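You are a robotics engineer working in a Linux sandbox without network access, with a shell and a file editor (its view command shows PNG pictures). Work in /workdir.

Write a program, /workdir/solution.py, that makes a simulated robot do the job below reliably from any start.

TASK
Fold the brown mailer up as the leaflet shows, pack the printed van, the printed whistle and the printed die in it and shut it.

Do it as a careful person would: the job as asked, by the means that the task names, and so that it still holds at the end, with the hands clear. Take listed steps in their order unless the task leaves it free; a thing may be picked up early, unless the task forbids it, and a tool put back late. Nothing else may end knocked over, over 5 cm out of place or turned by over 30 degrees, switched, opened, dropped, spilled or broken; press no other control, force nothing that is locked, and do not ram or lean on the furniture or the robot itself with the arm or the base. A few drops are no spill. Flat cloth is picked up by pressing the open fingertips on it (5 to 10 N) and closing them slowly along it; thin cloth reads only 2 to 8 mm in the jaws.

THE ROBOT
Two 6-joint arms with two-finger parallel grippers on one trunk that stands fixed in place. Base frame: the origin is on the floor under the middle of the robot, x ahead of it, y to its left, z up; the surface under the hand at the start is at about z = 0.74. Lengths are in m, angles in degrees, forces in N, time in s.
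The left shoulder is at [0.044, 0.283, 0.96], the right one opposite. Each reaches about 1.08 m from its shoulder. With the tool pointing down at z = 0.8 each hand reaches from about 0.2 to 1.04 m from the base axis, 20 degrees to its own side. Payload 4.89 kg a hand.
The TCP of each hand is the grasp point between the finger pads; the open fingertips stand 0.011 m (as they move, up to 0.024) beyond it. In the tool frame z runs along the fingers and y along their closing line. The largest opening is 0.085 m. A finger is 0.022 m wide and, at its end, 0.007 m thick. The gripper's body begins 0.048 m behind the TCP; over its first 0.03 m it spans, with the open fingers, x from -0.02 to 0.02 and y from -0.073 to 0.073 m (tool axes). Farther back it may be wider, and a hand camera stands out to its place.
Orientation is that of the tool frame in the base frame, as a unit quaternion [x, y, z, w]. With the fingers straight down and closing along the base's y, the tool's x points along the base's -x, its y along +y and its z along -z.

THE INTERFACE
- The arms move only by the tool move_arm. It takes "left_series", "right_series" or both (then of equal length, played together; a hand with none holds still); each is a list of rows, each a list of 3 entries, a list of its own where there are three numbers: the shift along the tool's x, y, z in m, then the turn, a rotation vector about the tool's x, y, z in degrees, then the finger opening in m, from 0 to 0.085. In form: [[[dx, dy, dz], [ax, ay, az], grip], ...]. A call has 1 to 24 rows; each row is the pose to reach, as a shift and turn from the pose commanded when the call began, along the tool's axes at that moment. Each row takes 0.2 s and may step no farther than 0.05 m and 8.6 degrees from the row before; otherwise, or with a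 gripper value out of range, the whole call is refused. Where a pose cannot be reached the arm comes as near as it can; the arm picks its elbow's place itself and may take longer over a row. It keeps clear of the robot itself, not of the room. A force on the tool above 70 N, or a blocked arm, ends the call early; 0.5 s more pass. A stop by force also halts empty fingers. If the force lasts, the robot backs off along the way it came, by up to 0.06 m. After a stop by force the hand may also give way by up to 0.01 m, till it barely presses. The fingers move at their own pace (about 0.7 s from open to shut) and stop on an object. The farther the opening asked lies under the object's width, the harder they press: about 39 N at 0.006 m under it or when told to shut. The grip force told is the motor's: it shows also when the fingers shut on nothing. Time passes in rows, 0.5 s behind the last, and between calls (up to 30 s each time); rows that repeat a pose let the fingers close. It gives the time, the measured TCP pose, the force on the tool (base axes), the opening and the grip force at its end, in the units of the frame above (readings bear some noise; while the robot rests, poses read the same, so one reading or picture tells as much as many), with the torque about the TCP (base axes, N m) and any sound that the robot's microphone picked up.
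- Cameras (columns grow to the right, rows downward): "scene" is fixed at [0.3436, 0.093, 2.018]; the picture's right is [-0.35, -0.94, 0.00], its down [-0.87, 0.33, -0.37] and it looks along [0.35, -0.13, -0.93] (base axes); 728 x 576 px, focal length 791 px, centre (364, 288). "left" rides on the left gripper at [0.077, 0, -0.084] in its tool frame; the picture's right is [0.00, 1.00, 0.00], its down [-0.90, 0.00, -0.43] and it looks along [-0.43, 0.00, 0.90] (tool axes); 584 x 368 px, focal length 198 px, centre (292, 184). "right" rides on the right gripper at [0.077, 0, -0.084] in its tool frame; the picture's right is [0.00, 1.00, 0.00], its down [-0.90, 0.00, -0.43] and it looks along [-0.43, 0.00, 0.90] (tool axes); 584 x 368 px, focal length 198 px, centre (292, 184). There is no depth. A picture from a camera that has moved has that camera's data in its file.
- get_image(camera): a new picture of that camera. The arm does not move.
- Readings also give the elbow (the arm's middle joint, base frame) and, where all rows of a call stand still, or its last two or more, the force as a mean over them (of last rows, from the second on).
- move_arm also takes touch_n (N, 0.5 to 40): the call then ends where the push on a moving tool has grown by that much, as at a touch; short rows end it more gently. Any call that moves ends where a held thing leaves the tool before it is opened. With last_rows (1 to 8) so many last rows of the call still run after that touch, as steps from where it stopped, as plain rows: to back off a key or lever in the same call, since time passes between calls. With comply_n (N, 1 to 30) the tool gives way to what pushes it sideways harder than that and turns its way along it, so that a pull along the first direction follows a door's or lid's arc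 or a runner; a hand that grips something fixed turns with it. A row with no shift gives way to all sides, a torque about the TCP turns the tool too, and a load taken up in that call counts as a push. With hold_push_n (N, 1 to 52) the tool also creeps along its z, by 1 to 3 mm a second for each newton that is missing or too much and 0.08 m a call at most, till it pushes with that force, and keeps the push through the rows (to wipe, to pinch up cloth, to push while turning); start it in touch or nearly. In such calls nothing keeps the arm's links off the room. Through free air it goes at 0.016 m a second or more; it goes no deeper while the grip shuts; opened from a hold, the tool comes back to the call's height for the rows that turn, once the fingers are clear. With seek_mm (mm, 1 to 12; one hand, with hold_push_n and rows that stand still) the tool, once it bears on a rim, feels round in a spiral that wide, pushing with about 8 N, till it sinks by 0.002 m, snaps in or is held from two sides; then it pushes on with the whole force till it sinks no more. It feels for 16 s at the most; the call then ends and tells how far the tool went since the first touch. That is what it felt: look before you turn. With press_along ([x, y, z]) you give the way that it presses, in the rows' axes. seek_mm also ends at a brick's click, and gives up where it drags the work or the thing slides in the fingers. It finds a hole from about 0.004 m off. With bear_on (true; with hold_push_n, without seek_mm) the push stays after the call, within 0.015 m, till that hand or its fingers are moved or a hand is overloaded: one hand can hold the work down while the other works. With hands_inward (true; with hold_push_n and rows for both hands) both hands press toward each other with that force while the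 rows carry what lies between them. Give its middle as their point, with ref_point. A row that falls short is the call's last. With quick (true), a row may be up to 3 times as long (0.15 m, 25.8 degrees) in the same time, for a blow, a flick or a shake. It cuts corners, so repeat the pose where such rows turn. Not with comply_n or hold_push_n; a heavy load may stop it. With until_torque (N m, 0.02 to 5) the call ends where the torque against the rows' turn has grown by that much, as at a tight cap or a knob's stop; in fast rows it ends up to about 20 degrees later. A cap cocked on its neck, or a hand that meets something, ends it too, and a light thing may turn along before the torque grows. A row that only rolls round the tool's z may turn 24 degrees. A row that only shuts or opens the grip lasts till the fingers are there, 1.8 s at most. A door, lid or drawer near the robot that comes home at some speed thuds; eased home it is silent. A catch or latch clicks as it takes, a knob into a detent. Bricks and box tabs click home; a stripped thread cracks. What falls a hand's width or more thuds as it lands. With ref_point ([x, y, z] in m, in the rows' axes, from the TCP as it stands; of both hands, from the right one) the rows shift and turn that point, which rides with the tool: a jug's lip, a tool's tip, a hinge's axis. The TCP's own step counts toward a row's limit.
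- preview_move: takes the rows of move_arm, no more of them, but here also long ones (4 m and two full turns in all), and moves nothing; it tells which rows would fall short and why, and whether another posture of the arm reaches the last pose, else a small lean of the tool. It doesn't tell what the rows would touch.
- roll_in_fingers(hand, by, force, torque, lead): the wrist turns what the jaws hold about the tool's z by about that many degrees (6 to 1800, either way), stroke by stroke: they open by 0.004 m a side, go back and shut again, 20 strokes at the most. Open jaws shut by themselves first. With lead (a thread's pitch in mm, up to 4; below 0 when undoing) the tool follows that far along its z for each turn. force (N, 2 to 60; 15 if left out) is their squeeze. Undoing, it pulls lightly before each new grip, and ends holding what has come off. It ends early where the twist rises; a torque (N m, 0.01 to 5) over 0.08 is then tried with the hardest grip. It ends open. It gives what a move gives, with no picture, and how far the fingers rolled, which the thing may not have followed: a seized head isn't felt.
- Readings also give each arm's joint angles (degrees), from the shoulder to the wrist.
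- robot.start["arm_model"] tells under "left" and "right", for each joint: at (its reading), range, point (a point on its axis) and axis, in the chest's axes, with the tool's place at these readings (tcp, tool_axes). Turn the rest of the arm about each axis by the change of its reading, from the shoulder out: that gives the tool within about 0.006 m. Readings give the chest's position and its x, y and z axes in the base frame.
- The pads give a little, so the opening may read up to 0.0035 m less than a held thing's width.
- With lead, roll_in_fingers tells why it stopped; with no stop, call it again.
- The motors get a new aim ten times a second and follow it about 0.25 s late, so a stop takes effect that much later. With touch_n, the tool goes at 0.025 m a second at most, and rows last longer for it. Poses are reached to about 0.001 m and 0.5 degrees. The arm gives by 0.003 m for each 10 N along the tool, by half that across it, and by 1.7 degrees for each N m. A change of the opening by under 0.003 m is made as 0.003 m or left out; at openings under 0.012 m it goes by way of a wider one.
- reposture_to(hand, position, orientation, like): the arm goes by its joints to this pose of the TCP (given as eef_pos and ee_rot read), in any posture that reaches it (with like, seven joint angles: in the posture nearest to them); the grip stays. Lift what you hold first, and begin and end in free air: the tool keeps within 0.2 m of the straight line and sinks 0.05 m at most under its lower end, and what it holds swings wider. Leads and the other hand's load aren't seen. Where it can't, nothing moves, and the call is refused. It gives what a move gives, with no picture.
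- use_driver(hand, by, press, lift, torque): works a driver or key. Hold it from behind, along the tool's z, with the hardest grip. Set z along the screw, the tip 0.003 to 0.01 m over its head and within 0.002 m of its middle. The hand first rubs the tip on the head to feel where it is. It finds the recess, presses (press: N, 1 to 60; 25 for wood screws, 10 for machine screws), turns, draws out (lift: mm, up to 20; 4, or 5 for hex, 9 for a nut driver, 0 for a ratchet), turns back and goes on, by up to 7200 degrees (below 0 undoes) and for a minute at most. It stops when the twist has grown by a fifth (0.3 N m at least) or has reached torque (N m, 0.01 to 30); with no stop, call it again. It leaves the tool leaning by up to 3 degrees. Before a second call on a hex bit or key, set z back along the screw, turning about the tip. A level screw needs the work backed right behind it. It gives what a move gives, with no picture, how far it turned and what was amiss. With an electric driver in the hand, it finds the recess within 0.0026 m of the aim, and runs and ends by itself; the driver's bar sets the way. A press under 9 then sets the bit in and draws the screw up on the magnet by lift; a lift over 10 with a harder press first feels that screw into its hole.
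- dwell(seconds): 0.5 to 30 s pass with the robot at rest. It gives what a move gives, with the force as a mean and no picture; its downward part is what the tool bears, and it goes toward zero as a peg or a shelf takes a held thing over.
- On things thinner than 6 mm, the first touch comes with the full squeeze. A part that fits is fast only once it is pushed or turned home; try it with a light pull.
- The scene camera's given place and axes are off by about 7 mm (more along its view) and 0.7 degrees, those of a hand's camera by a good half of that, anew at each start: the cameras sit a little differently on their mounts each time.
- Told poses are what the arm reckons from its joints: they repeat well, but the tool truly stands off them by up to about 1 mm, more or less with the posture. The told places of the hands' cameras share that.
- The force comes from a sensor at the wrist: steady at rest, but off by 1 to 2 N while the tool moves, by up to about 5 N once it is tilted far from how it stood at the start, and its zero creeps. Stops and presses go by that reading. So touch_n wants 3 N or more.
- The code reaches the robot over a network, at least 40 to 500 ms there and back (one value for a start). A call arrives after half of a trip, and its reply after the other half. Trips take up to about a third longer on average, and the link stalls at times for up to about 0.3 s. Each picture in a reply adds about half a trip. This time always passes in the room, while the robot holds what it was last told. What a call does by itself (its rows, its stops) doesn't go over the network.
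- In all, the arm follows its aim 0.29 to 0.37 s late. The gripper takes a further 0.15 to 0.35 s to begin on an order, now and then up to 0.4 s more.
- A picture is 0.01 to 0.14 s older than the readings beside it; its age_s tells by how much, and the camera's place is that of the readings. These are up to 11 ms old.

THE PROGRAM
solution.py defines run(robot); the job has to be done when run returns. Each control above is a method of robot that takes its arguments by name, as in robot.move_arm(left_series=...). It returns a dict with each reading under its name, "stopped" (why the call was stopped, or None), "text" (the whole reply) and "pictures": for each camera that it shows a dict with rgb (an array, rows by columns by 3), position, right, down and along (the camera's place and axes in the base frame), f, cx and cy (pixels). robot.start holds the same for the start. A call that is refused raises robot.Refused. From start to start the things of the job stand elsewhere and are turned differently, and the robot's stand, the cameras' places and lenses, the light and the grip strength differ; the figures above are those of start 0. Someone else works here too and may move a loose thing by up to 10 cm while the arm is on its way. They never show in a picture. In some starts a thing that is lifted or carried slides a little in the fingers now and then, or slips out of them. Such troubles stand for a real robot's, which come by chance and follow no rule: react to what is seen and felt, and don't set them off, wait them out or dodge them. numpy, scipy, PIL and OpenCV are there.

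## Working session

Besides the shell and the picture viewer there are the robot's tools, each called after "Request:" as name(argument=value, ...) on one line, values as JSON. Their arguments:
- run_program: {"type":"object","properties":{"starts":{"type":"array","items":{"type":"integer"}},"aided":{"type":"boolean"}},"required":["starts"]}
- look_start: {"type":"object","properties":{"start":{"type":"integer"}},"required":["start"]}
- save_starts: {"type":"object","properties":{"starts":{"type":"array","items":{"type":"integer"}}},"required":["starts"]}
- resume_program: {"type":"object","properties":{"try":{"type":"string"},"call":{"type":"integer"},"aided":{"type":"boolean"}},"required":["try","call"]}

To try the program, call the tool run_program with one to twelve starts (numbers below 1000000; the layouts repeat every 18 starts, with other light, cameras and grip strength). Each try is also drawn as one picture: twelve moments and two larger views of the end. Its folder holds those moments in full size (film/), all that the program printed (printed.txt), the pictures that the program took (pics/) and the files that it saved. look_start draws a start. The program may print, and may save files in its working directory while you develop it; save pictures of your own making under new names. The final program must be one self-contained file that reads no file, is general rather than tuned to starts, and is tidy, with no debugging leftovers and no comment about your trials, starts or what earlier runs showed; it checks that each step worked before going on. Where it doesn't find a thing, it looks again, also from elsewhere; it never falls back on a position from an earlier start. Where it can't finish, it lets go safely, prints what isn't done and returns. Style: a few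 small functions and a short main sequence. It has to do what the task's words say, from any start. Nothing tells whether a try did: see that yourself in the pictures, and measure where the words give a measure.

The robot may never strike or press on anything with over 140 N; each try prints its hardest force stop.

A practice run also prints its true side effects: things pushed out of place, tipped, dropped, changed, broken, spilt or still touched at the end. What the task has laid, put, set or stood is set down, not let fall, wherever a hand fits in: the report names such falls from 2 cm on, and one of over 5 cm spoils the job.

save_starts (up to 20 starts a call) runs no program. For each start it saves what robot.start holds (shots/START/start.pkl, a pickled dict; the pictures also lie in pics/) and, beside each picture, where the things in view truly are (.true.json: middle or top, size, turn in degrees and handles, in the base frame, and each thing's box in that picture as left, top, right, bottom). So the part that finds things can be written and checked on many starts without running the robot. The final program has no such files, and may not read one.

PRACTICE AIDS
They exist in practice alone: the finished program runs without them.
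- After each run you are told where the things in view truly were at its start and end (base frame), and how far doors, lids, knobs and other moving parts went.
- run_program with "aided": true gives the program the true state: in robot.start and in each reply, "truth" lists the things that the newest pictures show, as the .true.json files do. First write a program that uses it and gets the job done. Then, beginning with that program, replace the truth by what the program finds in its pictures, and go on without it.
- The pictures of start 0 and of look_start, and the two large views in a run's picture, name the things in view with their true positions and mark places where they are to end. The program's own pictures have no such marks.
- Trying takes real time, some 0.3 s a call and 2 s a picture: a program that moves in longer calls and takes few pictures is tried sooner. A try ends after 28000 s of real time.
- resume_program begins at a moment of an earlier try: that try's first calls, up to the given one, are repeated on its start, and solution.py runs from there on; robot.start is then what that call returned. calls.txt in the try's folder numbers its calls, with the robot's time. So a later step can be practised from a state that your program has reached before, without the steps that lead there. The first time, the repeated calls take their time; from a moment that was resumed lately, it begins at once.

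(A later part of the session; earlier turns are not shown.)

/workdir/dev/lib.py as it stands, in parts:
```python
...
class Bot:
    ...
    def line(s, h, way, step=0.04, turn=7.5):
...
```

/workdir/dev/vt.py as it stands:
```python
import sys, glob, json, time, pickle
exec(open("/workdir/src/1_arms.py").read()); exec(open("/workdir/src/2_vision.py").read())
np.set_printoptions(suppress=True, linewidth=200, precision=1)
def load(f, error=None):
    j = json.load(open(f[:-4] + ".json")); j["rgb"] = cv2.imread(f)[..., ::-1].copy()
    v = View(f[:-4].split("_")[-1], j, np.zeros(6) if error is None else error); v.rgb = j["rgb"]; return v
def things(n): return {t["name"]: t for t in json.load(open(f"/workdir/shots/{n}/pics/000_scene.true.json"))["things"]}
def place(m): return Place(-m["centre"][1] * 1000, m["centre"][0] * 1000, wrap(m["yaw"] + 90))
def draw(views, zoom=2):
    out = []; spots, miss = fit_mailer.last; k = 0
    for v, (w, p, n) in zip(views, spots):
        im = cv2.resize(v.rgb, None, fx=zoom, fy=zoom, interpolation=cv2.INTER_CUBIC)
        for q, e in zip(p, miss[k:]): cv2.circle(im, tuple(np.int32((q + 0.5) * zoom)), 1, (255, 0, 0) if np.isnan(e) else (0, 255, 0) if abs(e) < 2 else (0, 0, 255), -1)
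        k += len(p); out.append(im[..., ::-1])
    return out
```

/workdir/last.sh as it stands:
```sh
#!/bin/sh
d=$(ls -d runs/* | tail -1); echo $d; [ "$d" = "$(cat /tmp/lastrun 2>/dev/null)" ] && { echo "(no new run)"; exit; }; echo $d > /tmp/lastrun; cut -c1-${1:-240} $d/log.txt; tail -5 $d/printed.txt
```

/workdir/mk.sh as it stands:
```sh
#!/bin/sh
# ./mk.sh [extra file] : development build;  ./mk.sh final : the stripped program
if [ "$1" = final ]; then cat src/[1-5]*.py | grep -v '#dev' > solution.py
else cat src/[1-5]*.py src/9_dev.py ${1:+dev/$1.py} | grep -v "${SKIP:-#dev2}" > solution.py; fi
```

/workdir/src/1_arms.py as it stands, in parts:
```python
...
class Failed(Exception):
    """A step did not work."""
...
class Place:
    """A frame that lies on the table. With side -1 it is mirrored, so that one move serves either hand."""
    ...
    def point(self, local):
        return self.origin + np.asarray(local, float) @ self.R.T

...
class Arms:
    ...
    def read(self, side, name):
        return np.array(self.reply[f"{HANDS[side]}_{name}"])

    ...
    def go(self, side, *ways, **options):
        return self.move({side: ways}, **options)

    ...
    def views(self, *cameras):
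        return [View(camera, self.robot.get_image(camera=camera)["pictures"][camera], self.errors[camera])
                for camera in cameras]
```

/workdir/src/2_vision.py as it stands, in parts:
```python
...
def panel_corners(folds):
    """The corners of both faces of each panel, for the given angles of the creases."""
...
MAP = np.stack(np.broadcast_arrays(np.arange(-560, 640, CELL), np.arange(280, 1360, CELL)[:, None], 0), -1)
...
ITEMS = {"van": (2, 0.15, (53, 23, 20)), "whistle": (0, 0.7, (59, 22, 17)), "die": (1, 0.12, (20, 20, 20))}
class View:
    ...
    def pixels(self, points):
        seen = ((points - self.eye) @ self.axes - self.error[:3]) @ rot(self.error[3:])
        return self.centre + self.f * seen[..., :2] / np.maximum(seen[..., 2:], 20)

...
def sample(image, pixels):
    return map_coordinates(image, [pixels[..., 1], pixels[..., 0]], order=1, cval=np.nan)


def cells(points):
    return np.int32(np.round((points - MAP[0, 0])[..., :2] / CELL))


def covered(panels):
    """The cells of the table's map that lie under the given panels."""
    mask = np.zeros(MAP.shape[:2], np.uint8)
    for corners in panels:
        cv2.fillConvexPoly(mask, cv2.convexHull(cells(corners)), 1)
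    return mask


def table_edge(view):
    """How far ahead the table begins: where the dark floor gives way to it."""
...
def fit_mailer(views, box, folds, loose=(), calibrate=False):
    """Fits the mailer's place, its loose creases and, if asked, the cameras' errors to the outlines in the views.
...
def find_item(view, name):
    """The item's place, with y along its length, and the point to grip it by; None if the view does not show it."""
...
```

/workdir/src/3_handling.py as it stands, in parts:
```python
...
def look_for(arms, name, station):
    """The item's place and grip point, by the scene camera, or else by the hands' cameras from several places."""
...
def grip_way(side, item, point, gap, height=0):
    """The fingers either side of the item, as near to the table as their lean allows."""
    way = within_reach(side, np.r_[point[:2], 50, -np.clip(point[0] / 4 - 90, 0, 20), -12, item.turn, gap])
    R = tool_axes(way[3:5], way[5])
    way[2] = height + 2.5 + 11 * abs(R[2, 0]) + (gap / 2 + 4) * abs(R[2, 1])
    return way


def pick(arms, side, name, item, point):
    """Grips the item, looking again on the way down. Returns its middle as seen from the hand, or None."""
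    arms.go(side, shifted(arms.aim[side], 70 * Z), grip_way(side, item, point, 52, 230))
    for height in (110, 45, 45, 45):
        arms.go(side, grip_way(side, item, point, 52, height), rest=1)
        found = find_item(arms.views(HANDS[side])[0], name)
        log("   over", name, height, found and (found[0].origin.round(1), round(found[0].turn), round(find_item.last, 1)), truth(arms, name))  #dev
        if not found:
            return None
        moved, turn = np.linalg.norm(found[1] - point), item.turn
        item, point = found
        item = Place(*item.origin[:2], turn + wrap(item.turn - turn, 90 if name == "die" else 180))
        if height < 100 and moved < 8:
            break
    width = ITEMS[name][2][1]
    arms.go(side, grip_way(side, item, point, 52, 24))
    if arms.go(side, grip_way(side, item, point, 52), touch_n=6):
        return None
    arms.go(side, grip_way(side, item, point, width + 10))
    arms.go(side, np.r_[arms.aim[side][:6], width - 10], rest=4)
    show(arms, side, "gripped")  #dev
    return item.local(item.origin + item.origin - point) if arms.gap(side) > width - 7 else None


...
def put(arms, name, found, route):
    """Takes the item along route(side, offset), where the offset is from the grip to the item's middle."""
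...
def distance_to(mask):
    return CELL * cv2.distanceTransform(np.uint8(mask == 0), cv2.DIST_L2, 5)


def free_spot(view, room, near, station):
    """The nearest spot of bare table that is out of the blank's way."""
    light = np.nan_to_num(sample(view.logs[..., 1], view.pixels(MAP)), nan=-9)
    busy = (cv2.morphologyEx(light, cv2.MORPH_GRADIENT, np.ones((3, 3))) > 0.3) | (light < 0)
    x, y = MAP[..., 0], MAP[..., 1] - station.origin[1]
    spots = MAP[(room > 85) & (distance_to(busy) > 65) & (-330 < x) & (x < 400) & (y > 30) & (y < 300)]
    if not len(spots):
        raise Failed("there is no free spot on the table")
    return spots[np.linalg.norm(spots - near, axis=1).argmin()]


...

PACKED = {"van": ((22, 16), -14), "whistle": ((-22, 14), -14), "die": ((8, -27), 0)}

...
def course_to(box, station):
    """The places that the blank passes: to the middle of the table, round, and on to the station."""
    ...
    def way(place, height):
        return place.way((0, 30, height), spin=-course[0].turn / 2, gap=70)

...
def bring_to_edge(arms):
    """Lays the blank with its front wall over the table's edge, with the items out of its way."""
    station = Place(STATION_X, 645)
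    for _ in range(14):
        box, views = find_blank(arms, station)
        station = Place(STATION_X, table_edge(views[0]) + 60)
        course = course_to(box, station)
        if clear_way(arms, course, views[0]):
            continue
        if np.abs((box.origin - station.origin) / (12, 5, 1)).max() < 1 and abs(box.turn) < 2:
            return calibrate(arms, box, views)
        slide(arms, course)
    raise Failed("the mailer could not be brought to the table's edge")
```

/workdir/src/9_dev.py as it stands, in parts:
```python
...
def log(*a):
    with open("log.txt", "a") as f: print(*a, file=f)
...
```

Request:
run_program(starts=[7], aided=true)

```text
start 7: the program ran to its end; ended at 23 s after 17 calls; force stops 0; side effects: pk van is still touched; picture: runs/030_start7/film.png
truly, at the start (base frame, m): brown mailer middle [0.868, 0.024, 0.741], turned 89.0 degrees; printed van middle [0.936, -0.245, 0.75], turned 165.0 degrees; brown mailer inside top [0.864, 0.024, 0.743], turned 89.0 degrees; printed whistle middle [0.971, -0.318, 0.748], turned 134.0 degrees; printed die middle [0.998, 0.239, 0.75], turned -23.0 degrees; brown mailer tuck flap middle [0.633, 0.029, 0.741], turned to -0.0 degrees (shut 90.0, open 0.0); brown mailer right lid wing middle [0.71, 0.121, 0.741], turned to 0.0 degrees (shut 90.0, open 0.0); brown mailer left lid wing middle [0.706, -0.065, 0.741], turned to 0.0 degrees (shut 90.0, open 0.0); brown mailer left inner wall middle [0.864, -0.152, 0.741], turned to -0.0 degrees (shut 90.0, open 0.0); brown mailer left back ear middle [0.786, -0.076, 0.741], turned to 0.0 degrees (shut 90.0, open 0.0); brown mailer lid middle [0.708, 0.028, 0.741], turned to -0.0 degrees (shut 90.0, open 0.0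); brown mailer left wall top middle [0.864, -0.121, 0.741], turned to -0.0 degrees (shut 90.0, open 0.0); brown mailer left outer wall middle [0.865, -0.088, 0.741], turned to -0.0 degrees (shut 90.0, open 0.0); brown mailer right back ear middle [0.791, 0.128, 0.741], turned to 0.0 degrees (shut 90.0, open 0.0); brown mailer back wall middle [0.787, 0.026, 0.741], turned to -0.0 degrees (shut 90.0, open 0.0); brown mailer left front ear middle [0.944, -0.08, 0.741], turned to -0.0 degrees (shut 90.0, open 0.0)
truly, at the end (base frame, m): brown mailer middle [0.868, 0.024, 0.741], turned 89.0 degrees; printed van middle [0.941, 0.099, 0.795], turned 165.0 degrees; brown mailer inside top [0.864, 0.024, 0.743], turned 89.0 degrees; printed whistle middle [0.971, -0.318, 0.748], turned 134.0 degrees; printed die middle [0.998, 0.239, 0.75], turned -23.0 degrees; brown mailer right front ear middle [0.949, 0.125, 0.741], turned to -0.0 degrees (shut 90.0, open 0.0); brown mailer right outer wall middle [0.87, 0.137, 0.741], turned to -0.0 degrees (shut 90.0, open 0.0); brown mailer front wall middle [0.948, 0.023, 0.741], turned to 0.0 degrees (shut 90.0, open 0.0); brown mailer right wall top middle [0.871, 0.169, 0.741], turned to -0.0 degrees (shut 90.0, open 0.0); brown mailer right inner wall middle [0.871, 0.201, 0.741], turned to -0.0 degrees (shut 90.0, open 0.0); brown mailer back wall middle [0.787, 0.026, 0.741], turned to -0.0 degrees (shut 90.0, open 0.0); brown mailer left front ear middle [0.944, -0.08, 0.741], turned to -0.0 degrees (shut 90.0, open 0.0); brown mailer left outer wall middle [0.865, -0.088, 0.741], turned to -0.0 degrees (shut 90.0, open 0.0); brown mailer right lid wing middle [0.71, 0.121, 0.741], turned to 0.0 degrees (shut 90.0, open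 0.0); brown mailer left back ear middle [0.786, -0.076, 0.741], turned to 0.0 degrees (shut 90.0, open 0.0); brown mailer left wall top middle [0.864, -0.121, 0.741], turned to -0.0 degrees (shut 90.0, open 0.0)
truly, parts that move: brown mailer tuck flap turns from 90 (shut) to 0 (open) degrees: -0 at the start, -0 to -0 on the way, -0 at the end; brown mailer right lid wing turns from 90 (shut) to 0 (open) degrees: 0 at the start, 0 to 0 on the way, 0 at the end; brown mailer left lid wing turns from 90 (shut) to 0 (open) degrees: 0 at the start, 0 to 0 on the way, 0 at the end; brown mailer left inner wall turns from 90 (shut) to 0 (open) degrees: -0 at the start, -0 to -0 on the way, -0 at the end; brown mailer left back ear turns from 90 (shut) to 0 (open) degrees: 0 at the start, 0 to 0 on the way, 0 at the end; brown mailer lid turns from 90 (shut) to 0 (open) degrees: -0 at the start, -0 to -0 on the way, -0 at the end; brown mailer left wall top turns from 90 (shut) to 0 (open) degrees: -0 at the start, -0 to -0 on the way, -0 at the end; brown mailer left outer wall turns from 90 (shut) to 0 (open) degrees: -0 at the start, -0 to -0 on the way, -0 at the end
Not done: a pose is out of reach
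```

```bash
cd /workdir; ./last.sh 200
```

```text
runs/030_start7
[4] t=2.3 SEEN [-26.6 865.4] 179.1 m=0.77 
     true  | -24 868 179 tilt 0
park van [241. 936.   0.] [-312  944    0]
   over van 110 (array([244.6, 936.6,   0. ]), -14, 3.2) true 245 936 10 -15 tilt 0
   over van 45 (array([245. , 937.1,   0. ]), -14, 4.7) true 245 936 10 -15 tilt 0
[13] gripped r [245. 933.   6.  -0. -12.] e=[ 0.7 -0.3 -0.1] F=[-1. -1. -0.] w=27.2 
FAILED 14 a pose is out of reach
Not done: a pose is out of reach
```

```bash
cd /workdir; python - <<'E'
H = "src/3_handling.py"; s = open(H).read()
i, j = s.index("def free_spot"), s.index("PACKED =")
s = s[:i] + '''def bare_table(view):
    """The cells of the map round which the view shows nothing but table."""
    light = sample(view.logs[..., 1], view.pixels(MAP))
    light = np.nan_to_num(light - np.nanmedian(light[90:180, 60:240]), nan=-9)
    return distance_to((cv2.morphologyEx(light, cv2.MORPH_GRADIENT, np.ones((3, 3))) > 0.3) | (np.abs(light) > 0.7)) > 60


def free_spot(views, room, near, station):
    """The nearest bare spot, on the same side of the table, that is out of the blank's way."""
    x, y = MAP[..., 0], MAP[..., 1] - station.origin[1]
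    handy = (-350 < x) & (x < 400) & (x * np.sign(near[0]) > 100) & (y > 20) & (y < 310)
    spots = MAP[handy & (room > 80) & np.any([bare_table(view) for view in views], axis=0)]
    if not len(spots):
        raise Failed("there is no free spot on the table")
    return spots[np.linalg.norm(spots - near, axis=1).argmin()]


def clear_way(arms, course, views):
    """Puts one item aside that lies in the blank's way. False if none does."""
    room = distance_to(covered(place.point(corners) for place in course for corners in panel_corners({})))
    for name in ITEMS:
        found = find_item(views[0], name) or look_for(arms, name, course[-1])
        if room[tuple(cells(found[0].origin)[::-1])] < 40 + ITEMS[name][2][0] / 3:
            spot = free_spot(views, room, found[1], course[-1])
            log("park", name, found[0].origin.round(), spot)  #dev
            put(arms, name, found, lambda side, _: [np.r_[spot[:2], height, arms.aim[side][3:]] for height in (50, 20)])
            return True
    return False


''' + s[j:]
s = s.replace("clear_way(arms, course, views[0])", "clear_way(arms, course, views)")
open(H, "w").write(s)
E
cat > /tmp/a.py <<'E'
exec(open("/workdir/dev/vt.py").read()); exec(open("/workdir/src/3_handling.py").read())
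tiles = []
for n in range(18):
    vs = [load(f"shots/{n}/pics/000_{c}.png") for c in ("scene", "left", "right")]; T = things(n); b = place(T["brown mailer"])
    b = fit_mailer(vs, fit_mailer(vs[:1], b, {}, calibrate=True)[0], {}, calibrate=True)[0]; st = Place(20, table_edge(vs[0]) + 60); course = course_to(b, st)
    room = distance_to(covered(p.point(c) for p in course for c in panel_corners({})))
    im = np.uint8(np.nan_to_num(np.dstack([sample(np.float32(vs[0].rgb[..., k]), vs[0].pixels(MAP)) for k in range(3)])))
    im[(room > 0) & (room < 6)] = 255; im[np.any([bare_table(v) for v in vs], 0), 1] = 200; o = []
    for k in ITEMS:
        p = place(T["printed " + k]).origin; r = room[tuple(cells(p)[::-1])]
        if r < 40 + ITEMS[k][2][0] / 3:
            try: s = free_spot(vs, room, p, st); cv2.line(im, tuple(cells(p)), tuple(cells(s)), (255, 255, 0)); cv2.circle(im, tuple(cells(s)), 7, (255, 255, 0)); o.append((k, int(r), s[:2].tolist()))
            except Failed: o.append((k, "NONE"))
    print(n, round(b.turn), o); tiles.append(im[50:220][::-1])
tiles += [0 * tiles[0]] * 2
cv2.imwrite("v/a.png", np.vstack([np.hstack(tiles[i:i + 4]) for i in range(0, 20, 4)])[..., ::-1])
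E
python /tmp/a.py
```

```text
0 24 [('van', 16, [332, 712])]
1 29 [('van', 37, [280, 928]), ('die', 0, [280, 932])]
2 -17 [('van', 0, [256, 836])]
3 -41 [('whistle', 0, [308, 712]), ('die', 39, [-280, 952])]
4 -46 [('van', 39, [260, 948]), ('whistle', 12, [308, 712])]
5 -93 [('van', 49, [340, 740]), ('whistle', 21, [316, 920])]
6 -32 [('whistle', 21, [264, 888])]
7 179 [('van', 31, [316, 888])]
8 32 [('whistle', 34, [372, 836]), ('die', 28, [-212, 948])]
9 -138 [('die', 0, [-268, 852])]
10 -4 []
11 2 []
12 -29 [('van', 0, [308, 684])]
13 -7 [('die', 28, [-140, 920])]
14 -6 [('whistle', 49, [348, 756]), ('die', 25, [-180, 880])]
15 19 [('whistle', 56, [324, 880]), ('die', 28, [-204, 924])]
16 140 [('van', 49, [376, 712]), ('whistle', 47, [336, 916])]
17 -13 []
```

View /workdir/v/a.png

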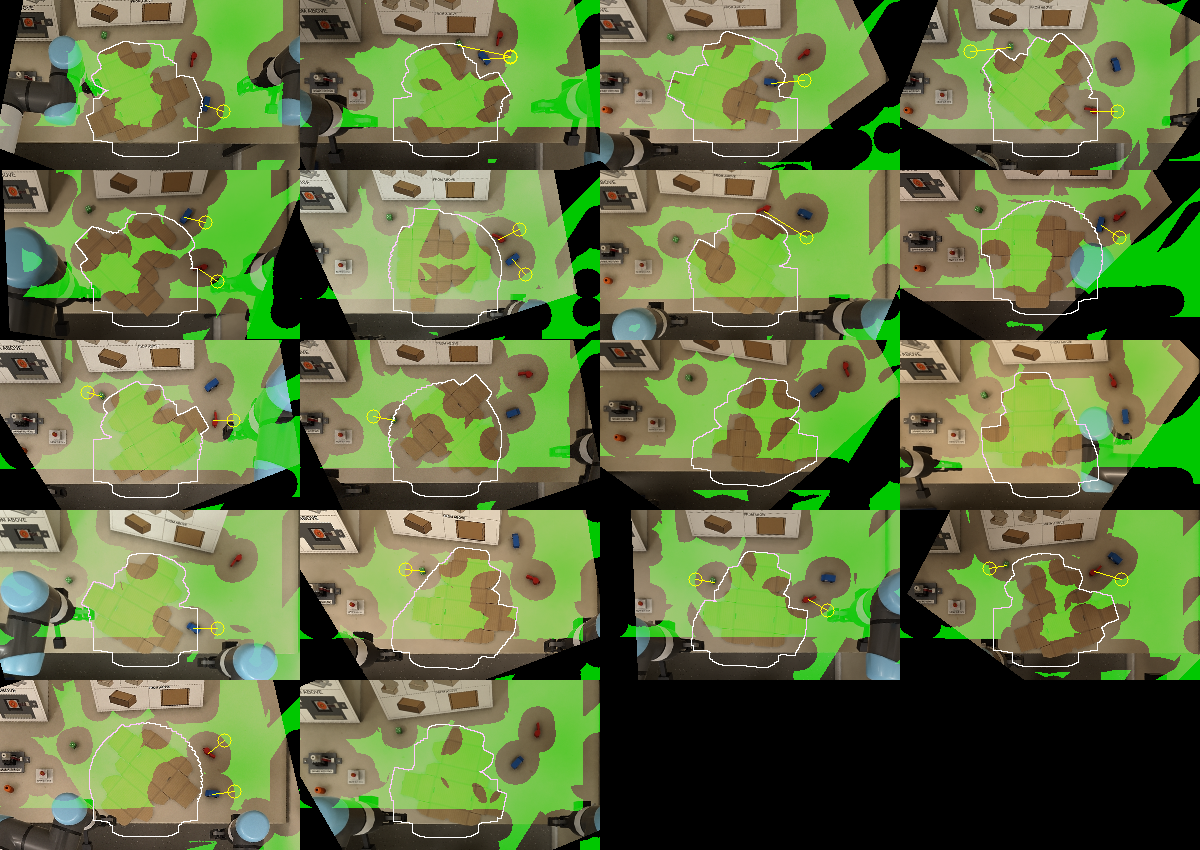

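```bash
cd /workdir; python - <<'E'
H = "src/3_handling.py"; s = open(H).read()
a = '''    if arms.go(side, grip_way(side, item, point, 52), touch_n=6):
        return None
    arms.go(side, grip_way(side, item, point, width + 10))
'''
b = '''    low = grip_way(side, item, point, 52)
    arms.go(side, low, touch_n=6)
    if arms.aim[side][2] > low[2] + 5:
        return None
    arms.go(side, grip_way(side, item, point, width + 10, arms.aim[side][2] - low[2]))
'''
assert a in s; open(H, "w").write(s.replace(a, b))
E
./mk.sh
```

```text
(no output)
```

Request:
run_program(starts=[7], aided=true)

```text
start 7: the program ran to its end; ended at 429 s after 215 calls; force stops 0; side effects: none; picture: runs/031_start7/film.png
truly, at the start (base frame, m): brown mailer middle [0.868, 0.024, 0.741], turned 89.0 degrees; printed van middle [0.936, -0.245, 0.75], turned 165.0 degrees; brown mailer inside top [0.864, 0.024, 0.743], turned 89.0 degrees; printed whistle middle [0.971, -0.318, 0.748], turned 134.0 degrees; printed die middle [0.998, 0.239, 0.75], turned -23.0 degrees; brown mailer tuck flap middle [0.633, 0.029, 0.741], turned to -0.0 degrees (shut 90.0, open 0.0); brown mailer right lid wing middle [0.71, 0.121, 0.741], turned to 0.0 degrees (shut 90.0, open 0.0); brown mailer left lid wing middle [0.706, -0.065, 0.741], turned to 0.0 degrees (shut 90.0, open 0.0); brown mailer left inner wall middle [0.864, -0.152, 0.741], turned to -0.0 degrees (shut 90.0, open 0.0); brown mailer left back ear middle [0.786, -0.076, 0.741], turned to 0.0 degrees (shut 90.0, open 0.0); brown mailer lid middle [0.708, 0.028, 0.741], turned to -0.0 degrees (shut 90.0, open 0.0); brown mailer left wall top middle [0.864, -0.121, 0.741], turned to -0.0 degrees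 (shut 90.0, open 0.0); brown mailer left outer wall middle [0.865, -0.088, 0.741], turned to -0.0 degrees (shut 90.0, open 0.0); brown mailer right back ear middle [0.791, 0.128, 0.741], turned to 0.0 degrees (shut 90.0, open 0.0); brown mailer back wall middle [0.787, 0.026, 0.741], turned to -0.0 degrees (shut 90.0, open 0.0); brown mailer left front ear middle [0.944, -0.08, 0.741], turned to -0.0 degrees (shut 90.0, open 0.0)
truly, at the end (base frame, m): brown mailer middle [0.725, -0.029, 0.742], turned 4.0 degrees; printed van middle [0.896, -0.322, 0.75], turned 165.0 degrees; brown mailer inside top [0.724, -0.026, 0.743], turned 4.0 degrees; printed whistle middle [0.971, -0.318, 0.748], turned 134.0 degrees; printed die middle [0.998, 0.239, 0.75], turned -23.0 degrees; brown mailer back wall middle [0.719, 0.051, 0.742], turned to 0.0 degrees (shut 90.0, open 0.0); brown mailer front wall middle [0.73, -0.109, 0.742], turned to 0.2 degrees (shut 90.0, open 0.0); brown mailer left outer wall middle [0.612, -0.037, 0.742], turned to 0.2 degrees (shut 90.0, open 0.0); brown mailer right outer wall middle [0.837, -0.022, 0.742], turned to 0.2 degrees (shut 90.0, open 0.0); brown mailer left back ear middle [0.617, 0.042, 0.742], turned to 1.2 degrees (shut 90.0, open 0.0); brown mailer right back ear middle [0.821, 0.057, 0.742], turned to 0.6 degrees (shut 90.0, open 0.0); brown mailer left front ear middle [0.628, -0.116, 0.742], turned to 0.0 degrees (shut 90.0, open 0.0); brown mailer right front ear middle [0.832, -0.101, 0.742], turned to 0.0 degrees (shut 90.0, open 0.0); brown mailer left wall top middle [0.58, -0.04, 0.742], turned to -0.1 degrees (shut 90.0, open 0.0); brown mailer right wall top middle [0.869, -0.019, 0.742], turned to 0.0 degrees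 (shut 90.0, open 0.0); brown mailer lid middle [0.713, 0.13, 0.742], turned to -0.0 degrees (shut 90.0, open 0.0)
truly, parts that move: brown mailer tuck flap turns from 90 (shut) to 0 (open) degrees: -0 at the start, -0 to -0 on the way, -0 at the end; brown mailer right lid wing turns from 90 (shut) to 0 (open) degrees: 0 at the start, 0 to 0.4 on the way, 0.4 at the end; brown mailer left lid wing turns from 90 (shut) to 0 (open) degrees: 0 at the start, 0 to 0.1 on the way, 0.1 at the end; brown mailer left inner wall turns from 90 (shut) to 0 (open) degrees: -0 at the start, -0 to -0 on the way, -0 at the end; brown mailer left back ear turns from 90 (shut) to 0 (open) degrees: 0 at the start, 0 to 1.2 on the way, 1.2 at the end; brown mailer lid turns from 90 (shut) to 0 (open) degrees: -0 at the start, -0.1 to -0 on the way, -0 at the end; brown mailer left wall top turns from 90 (shut) to 0 (open) degrees: -0 at the start, -0.1 to -0 on the way, -0.1 at the end; brown mailer left outer wall turns from 90 (shut) to 0 (open) degrees: -0 at the start, -0 to 0.3 on the way, 0.2 at the end
Not done: the mailer could not be brought to the table's edge
```

```bash
cd /workdir; ./last.sh 200
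```

```text
runs/031_start7
[4] t=2.3 SEEN [-26.6 865.4] 179.1 m=0.77 
     true  | -24 868 179 tilt 0
park van [241. 936.   0.] [320 892   0]
   over van 110 (array([244.7, 937.1,   0. ]), -14, 3.6) true 245 936 10 -15 tilt 0
   over van 45 (array([245. , 937.3,   0. ]), -14, 4.2) true 245 936 10 -15 tilt 0
[13] gripped r [244. 932.   5.  -0. -12.] e=[ 0.2 -0.2 -0.2] F=[-1. -1. -0.] w=27.2 
[14] carried r [320. 892.  20.  -0. -12.] e=[ 0.3 -0.3 -0. ] F=[-0. -1. -0.] w=27.2 
[15] down r [320. 892.   5.  -0. -12.] e=[0. 0. 0.] F=[-1. -1.  1.] w=27.2 stopped in row 1 (right hand): the force
[21] t=29.5 SEEN [-26.5 865.9] 179.1 m=0.80 
     true  | -24 868 179 tilt 0
[29] pressing l [-27. 836.   3.  -0.  -0.] e=[0.  0.2 5. ] F=[ 2. -0.  8.] w=71.2 
[32] slid l [ 20. 724.   2.  -0.  -0.] e=[0.  1.3 4.6] F=[1. 2. 8.] w=71.2 
   resumed after stopped in row 3 (left hand): the held thing left the tool; 
[38] t=63.8 SEEN [  9.  808.9] 172.9 m=0.86 
     true  | 10 810 173 tilt 0
[45] pressing r [  5. 780.   2.   0.  -0.] e=[0.  0.  4.4] F=[-0. -2. 10.] w=71.2 
   resumed after stopped in row 14 (right hand): the held thing left the tool
[48] slid r [ 20. 727.   2.   0.  -1.] e=[0.3 2.8 4.2] F=[1. 3. 8.] w=71.2 
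   resumed after stopped in row 3 (right hand): the held thing left the tool;
[54] t=97.9 SEEN [ 21.8 785.5] 167.1 m=0.87 
     true  | 23 786 167 tilt 0
[60] pressing r [ 15. 757.   2.  -0.   0.] e=[ 0.1 -0.1  3.3] F=[ 1. -2.  8.] w=71.2 
[63] slid r [ 21. 725.   2.  -0.  -0.] e=[0.8 1.  3.1] F=[-0.  2.  7.] w=71.5 
   resumed after stopped in row 3 (right hand): the held thing left the tool;
[69] t=129.6 SEEN [ 20.1 767.5] 159.5 m=0.87 
     true  | 20 768 159 tilt 0
[75] pressing r [ 10. 740.   2.   0.   0.] e=[0.1 0.3 3.5] F=[ 0. -2.  8.] w=71.2 
[78] slid r [ 21. 724.   2.   0.  -0.] e=[0.7 1.4 3.5] F=[-1.  2.  8.] w=70.7 
[83] t=160.4 SEEN [ 22.1 769.7] 156.4 m=0.86 
     true  | 22 770 156 tilt 0
[89] pressing r [ 10. 742.   2.   0.   0.] e=[0.  0.2 3.8] F=[ 1. -2.  7.] w=71.2 
[92] slid r [ 21. 726.   2.  -0.  -1.] e=[0.7 2.5 3.7] F=[0. 3. 8.] w=70.7 
[97] t=191.1 SEEN [ 20.  769.7] 147.0 m=0.85 
     true  | 19 771 147 tilt 0
[103] pressing r [  3. 744.   2.  -0.   0.] e=[-0.   0.3  3.4] F=[ 0. -2.  7.] w=70.4 
[106] slid r [ 21. 725.   2.   0.  -1.] e=[1.1 2.2 3. ] F=[-1.  2.  6.] w=71.2 
[111] t=220.7 SEEN [ 26.8 764.1] 140.9 m=0.86 
     true  | 26 766 141 tilt 0
[117] pressing r [  8. 741.   2.   0.  -0.] e=[0.1 0.2 3.4] F=[ 0. -2.  7.] w=70.7 
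   resumed after stopped in row 6 (right hand): the held thing left the tool;
[120] slid r [ 21. 725.   1.  -0.  -1.] e=[0.5 3.1 2.9] F=[1. 2. 8.] w=71.2 
   resumed after stopped in row 3 (right hand): the held thing left the tool;
[126] t=251.9 SEEN [ 26.8 756.8] 134.0 m=0.88 
     true  | 26 760 134 tilt 0
[132] pressing r [  6. 736.   2.   0.  -0.] e=[0.1 0.2 3.6] F=[ 0. -2.  7.] w=71.2 
[135] slid r [ 21. 724.   2.  -0.  -0.] e=[0.9 2.2 3.1] F=[0. 3. 7.] w=71.5 
   resumed after stopped in row 3 (right hand): the held thing left the tool;
[141] t=281.9 SEEN [ 29.  757.2] 126.9 m=0.89 
     true  | 29 761 127 tilt 0
[147] pressing r [  5. 739.   2.  -0.   0.] e=[0.1 0.2 3.7] F=[ 1. -2.  7.] w=71.2 
[150] slid r [ 21. 724.   1.   0.  -1.] e=[1.  2.7 3.3] F=[1. 2. 8.] w=71.5 
[155] t=310.5 SEEN [ 26.5 741.6] 119.1 m=0.88 
     true  | 27 745 119 tilt 0
[161] pressing r [  0. 727.   2.   0.   0.] e=[0.1 0.2 3.7] F=[ 1. -2.  8.] w=70.7 
[164] slid r [ 21. 723.   2.   0.  -0.] e=[0.9 1.9 3.5] F=[1. 2. 7.] w=70.7 
[169] t=338.6 SEEN [ 27.7 739.9] 113.5 m=0.89 
     true  | 28 744 113 tilt 0
[177] pressing r [  0. 728.   2.   0.  -0.] e=[-0.4  0.5  4.7] F=[-0. -0.  8.] w=71.2 
   resumed after stopped in row 6 (right hand): the held thing left the tool;
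[180] slid r [ 20. 724.   1.   0.  -1.] e=[-0.2  2.9  4.5] F=[0. 3. 8.] w=71.5 
   resumed after stopped in row 3 (right hand): the held thing left the tool;
[186] t=371.7 SEEN [ 25.8 733.1] 104.4 m=0.88 
     true  | 27 737 104 tilt 0
[194] pressing l [ -2. 724.   3.   0.  -0.] e=[0.1 0.4 5.3] F=[ 2. -0.  9.] w=69.6 
   resumed after stopped in row 5 (left hand): the held thing left the tool; 
   resumed after stopped in row 18 (left hand): the held thing left the tool;
[198] slid l [ 21. 723.   2.   0.  -1.] e=[1.  2.5 4.7] F=[ 2.  4. 10.] w=70.7 
[203] t=404.0 SEEN [ 27.3 732.3] 99.4 m=0.84 
     true lbe=1 | 28 736 99 tilt 0
[209] pressing l [ -2. 728.   3.  -0.  -0.] e=[0.  0.  3.9] F=[ 1. -1.  8.] w=70.1 
[211] slid l [ 20. 723.   3.  -0.  -0.] e=[0.1 1.9 3.6] F=[1. 4. 7.] w=70.4 
FAILED 212 the mailer could not be brought to the table's edge
Not done: the mailer could not be brought to the table's edge
```

```bash
cd /workdir && ls && wc -l src/* dev/* && cat src/1_arms.py
```

```text
dev
last.sh
mk.sh
pics
runs
shots
solution.py
src
start0
tab.py
v
   191 src/1_arms.py
   204 src/2_vision.py
   193 src/3_handling.py
   267 src/4_folding.py
    56 src/5_main.py
    37 src/9_dev.py
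    27 dev/aid.py
   109 dev/core.py
    64 dev/dry.py
    26 dev/e1.py
    28 dev/e2.py
    27 dev/e3.py
    16 dev/e4.py
    15 dev/e5.py
    26 dev/e6.py
    28 dev/e7.py
    15 dev/e8.py
    15 dev/e9.py
    65 dev/kin.py
    94 dev/lib.py
    32 dev/model.py
    14 dev/mont.py
    16 dev/r1.py
    13 dev/r2.py
    19 dev/rect.py
   229 dev/steps.py
     9 dev/t1.py
     5 dev/t2.py
     7 dev/t3.py
     5 dev/t4.py
    17 dev/t5.py
   135 dev/vision.py
    15 dev/vt.py
  2019 total
"""Folds the brown mailer up, packs the van, the whistle and the die in it and shuts it.

Lengths are in mm and angles in degrees, in the table frame: x to the robot's right, y ahead, z up from the table.
A way (waypoint) is [tip x, y, z, lean toward x, lean toward y, spin about the fingers, finger gap]. A side is 1 for
right and -1 for left. Card springs back, so each flap is folded far enough past square to come to rest upright.
"""
import re

import cv2
import numpy as np
from numpy.lib.stride_tricks import sliding_window_view
from scipy.ndimage import map_coordinates
from scipy.optimize import least_squares
from scipy.spatial.transform import Rotation

X, Y, Z = np.eye(3)
HANDS = {1: "right", -1: "left"}
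TO_BASE = np.column_stack([-Y, X, Z])
TABLE = np.array([0, 0, 0.74])


class Failed(Exception):
    """A step did not work."""


# ---------------------------------------------------------------- geometry

def sin(angle):
    return np.sin(np.radians(angle))


def cos(angle):
    return np.cos(np.radians(angle))


def wrap(angle, period=360):
    return (angle + period / 2) % period - period / 2


def rot(vector):
    return Rotation.from_rotvec(np.array(vector, float), degrees=True).as_matrix()


def rotvec(R):
    return Rotation.from_matrix(R).as_rotvec(degrees=True)


def tool_axes(lean, spin):
    """With no lean and no spin the fingers point down and close along x, and the camera is on the robot's side."""
    return rot([-lean[1], lean[0], 0]) @ rot(spin * Z) @ np.column_stack([-Y, -X, -Z])


def finger_length(gap):
    """How far the fingertips stand beyond the TCP."""
    return 57.15 * np.sqrt(1 - (gap / 114.3 - 0.106) ** 2) - 32.6


def tool_pose(way):
    R = tool_axes(way[3:5], way[5])
    return way[:3] - finger_length(way[6]) * R[:, 2], R


def shifted(way, shift):
    return way + np.r_[shift, 0, 0, 0, 0]


def within_reach(side, way):
    """The way, leaning back toward the robot as far as the arm's reach demands."""
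    wrist_x = side * (way[0] + 275 * sin(way[3]))
    room = 965 - (430 - wrist_x) ** 2 / 1700 - 0.19 * way[2] - way[1]
    return np.r_[way[:4], min(way[4], np.degrees(np.arcsin(np.clip(room / 275, -0.6, 1)))), way[5:]]


class Place:
    """A frame that lies on the table. With side -1 it is mirrored, so that one move serves either hand."""

    def __init__(self, x=0, y=0, turn=0, side=1):
        self.origin, self.turn, self.side = np.array([x, y, 0.0]), turn, side
        self.R = rot(turn * Z) @ np.diag([side, 1, 1])

    def point(self, local):
        return self.origin + np.asarray(local, float) @ self.R.T

    def local(self, point):
        return (point - self.origin) @ self.R

    def seen_from(self, side):
        return Place(*self.origin[:2], self.turn, side)

    def way(self, tip, lean=(0, 0), spin=0, gap=0):
        return np.r_[self.point(tip), self.R[:2, :2] @ lean, self.side * spin + self.turn, gap]


# ---------------------------------------------------------------- the robot

class Arms:
    """Moves the hands through ways, and keeps what is known of the cameras' errors."""

    def __init__(self, robot):
        self.robot, self.reply = robot, robot.start
        self.n, self.T = 0, {}; note(self, robot.start)  #dev
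        self.aim = {side: self.measured(side, min(self.gap(side), 85)) for side in HANDS}
        self.errors = {camera: np.zeros(6) for camera in ("scene", "left", "right")}

    def read(self, side, name):
        return np.array(self.reply[f"{HANDS[side]}_{name}"])

    def force(self, side):
        return self.read(side, "wrist_force") @ TO_BASE

    def gap(self, side):
        return 1000 * self.read(side, "grip_width")

    def measured(self, side, gap):
        R = TO_BASE.T @ Rotation.from_quat(self.read(side, "ee_rot")).as_matrix()
        tip = 1000 * (self.read(side, "eef_pos") - TABLE) @ TO_BASE + finger_length(gap) * R[:, 2]
        slant = np.hypot(*R[:2, 2]) + 1e-9
        lean = -R[:2, 2] / slant * np.degrees(np.arctan2(slant, -R[2, 2]))
        joints = self.read(side, "joint angles")
        about = joints[0] - joints[-1]
        return np.r_[tip, lean, about + wrap(-rotvec(tool_axes(lean, 0).T @ R)[2] - about), gap]

    def path(self, side, ways, step):
        """The ways, with more between them so that no row is too long."""
        path, last = [], self.aim[side]
        for way in (within_reach(side, way) for way in ways):
            change = way - last
            angle = np.linalg.norm(change[3:5]) + abs(change[5])
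            count = int(max((np.linalg.norm(change[:3]) + 0.45 * angle) / step, angle / 7, abs(change[6]) / 20)) + 1
            path += [last + change * (k + 1) / count for k in range(count)]
            last = way
        return path

    def rows(self, side, path):
        p0, R0 = tool_pose(self.aim[side])
        return [[((p - p0) @ R0 / 1000).tolist(), rotvec(R0.T @ R).tolist(), float(np.clip(way[6], 0, 85)) / 1000]
                for way, (p, R) in zip(path, map(tool_pose, path))]

    def move(self, ways, step=35, rest=0, carrying=False, **options):
        """Moves hands together, each through its ways. True if a touch, or losing the load, ended the move."""
        paths = {side: self.path(side, ways[side], step) for side in ways}
        count = max(map(len, paths.values())) + rest
        paths = {side: (path + path[-1:] * count)[:count] for side, path in paths.items()}
        for first in range(0, count, 24):
            parts = {side: path[first:first + 24] for side, path in paths.items()}
            series = {f"{HANDS[side]}_series": self.rows(side, part) for side, part in parts.items()}
            self.reply = self.robot.move_arm(**series, **options)
            self.n += 1; text(self)  #dev
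            stopped, short = self.reply["stopped"], "short by" in self.reply["text"]
            for side, part in parts.items():
                self.aim[side] = self.measured(side, part[-1][6]) if stopped or short else part[-1]
            if stopped and "left the tool" in stopped and not carrying:
                done = first + int(re.search(r"row (\d+)", stopped).group(1))
                log("   resumed after", stopped[:60])  #dev
                return self.move({side: path[max(0, done - 2):] for side, path in paths.items()}, step, **options)
            if stopped and ("left the tool" in stopped or "touch_n" in options):
                return True
            if stopped or short:
                raise Failed(stopped or "a pose is out of reach")
        return False

    def go(self, side, *ways, **options):
        return self.move({side: ways}, **options)

    def shift(self, side, shift, **options):
        return self.go(side, shifted(self.aim[side], shift), **options)

    def touch(self, side, depth, **options):
        if not self.shift(side, -depth * Z, touch_n=4, **options):
            raise Failed(f"the {HANDS[side]} hand found nothing under it")

    def press(self, side, direction, force, zero):
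        """Goes on along a direction, in small steps, till the hand presses with that force."""
        for _ in range(9):
            missing = force + (self.force(side) - zero) @ direction
            log("   missing", round(missing, 1), np.round(self.force(side) - zero, 1), np.round(self.measured(side, 0)[:3], 1))  #dev2
            if missing < 1.5:
                return self.aim[side]
            self.shift(side, 0.33 * missing * direction, rest=2)
        raise Failed(f"the {HANDS[side]} hand found nothing to press on")

    def hold(self, side, force):
        """Bears down on what lies under the fingertips, till the hand is moved again."""
        zero = self.force(side)
        self.touch(side, 25)
        self.press(side, -Z, force, zero)

    def views(self, *cameras):
        return [View(camera, self.robot.get_image(camera=camera)["pictures"][camera], self.errors[camera])
                for camera in cameras]
```

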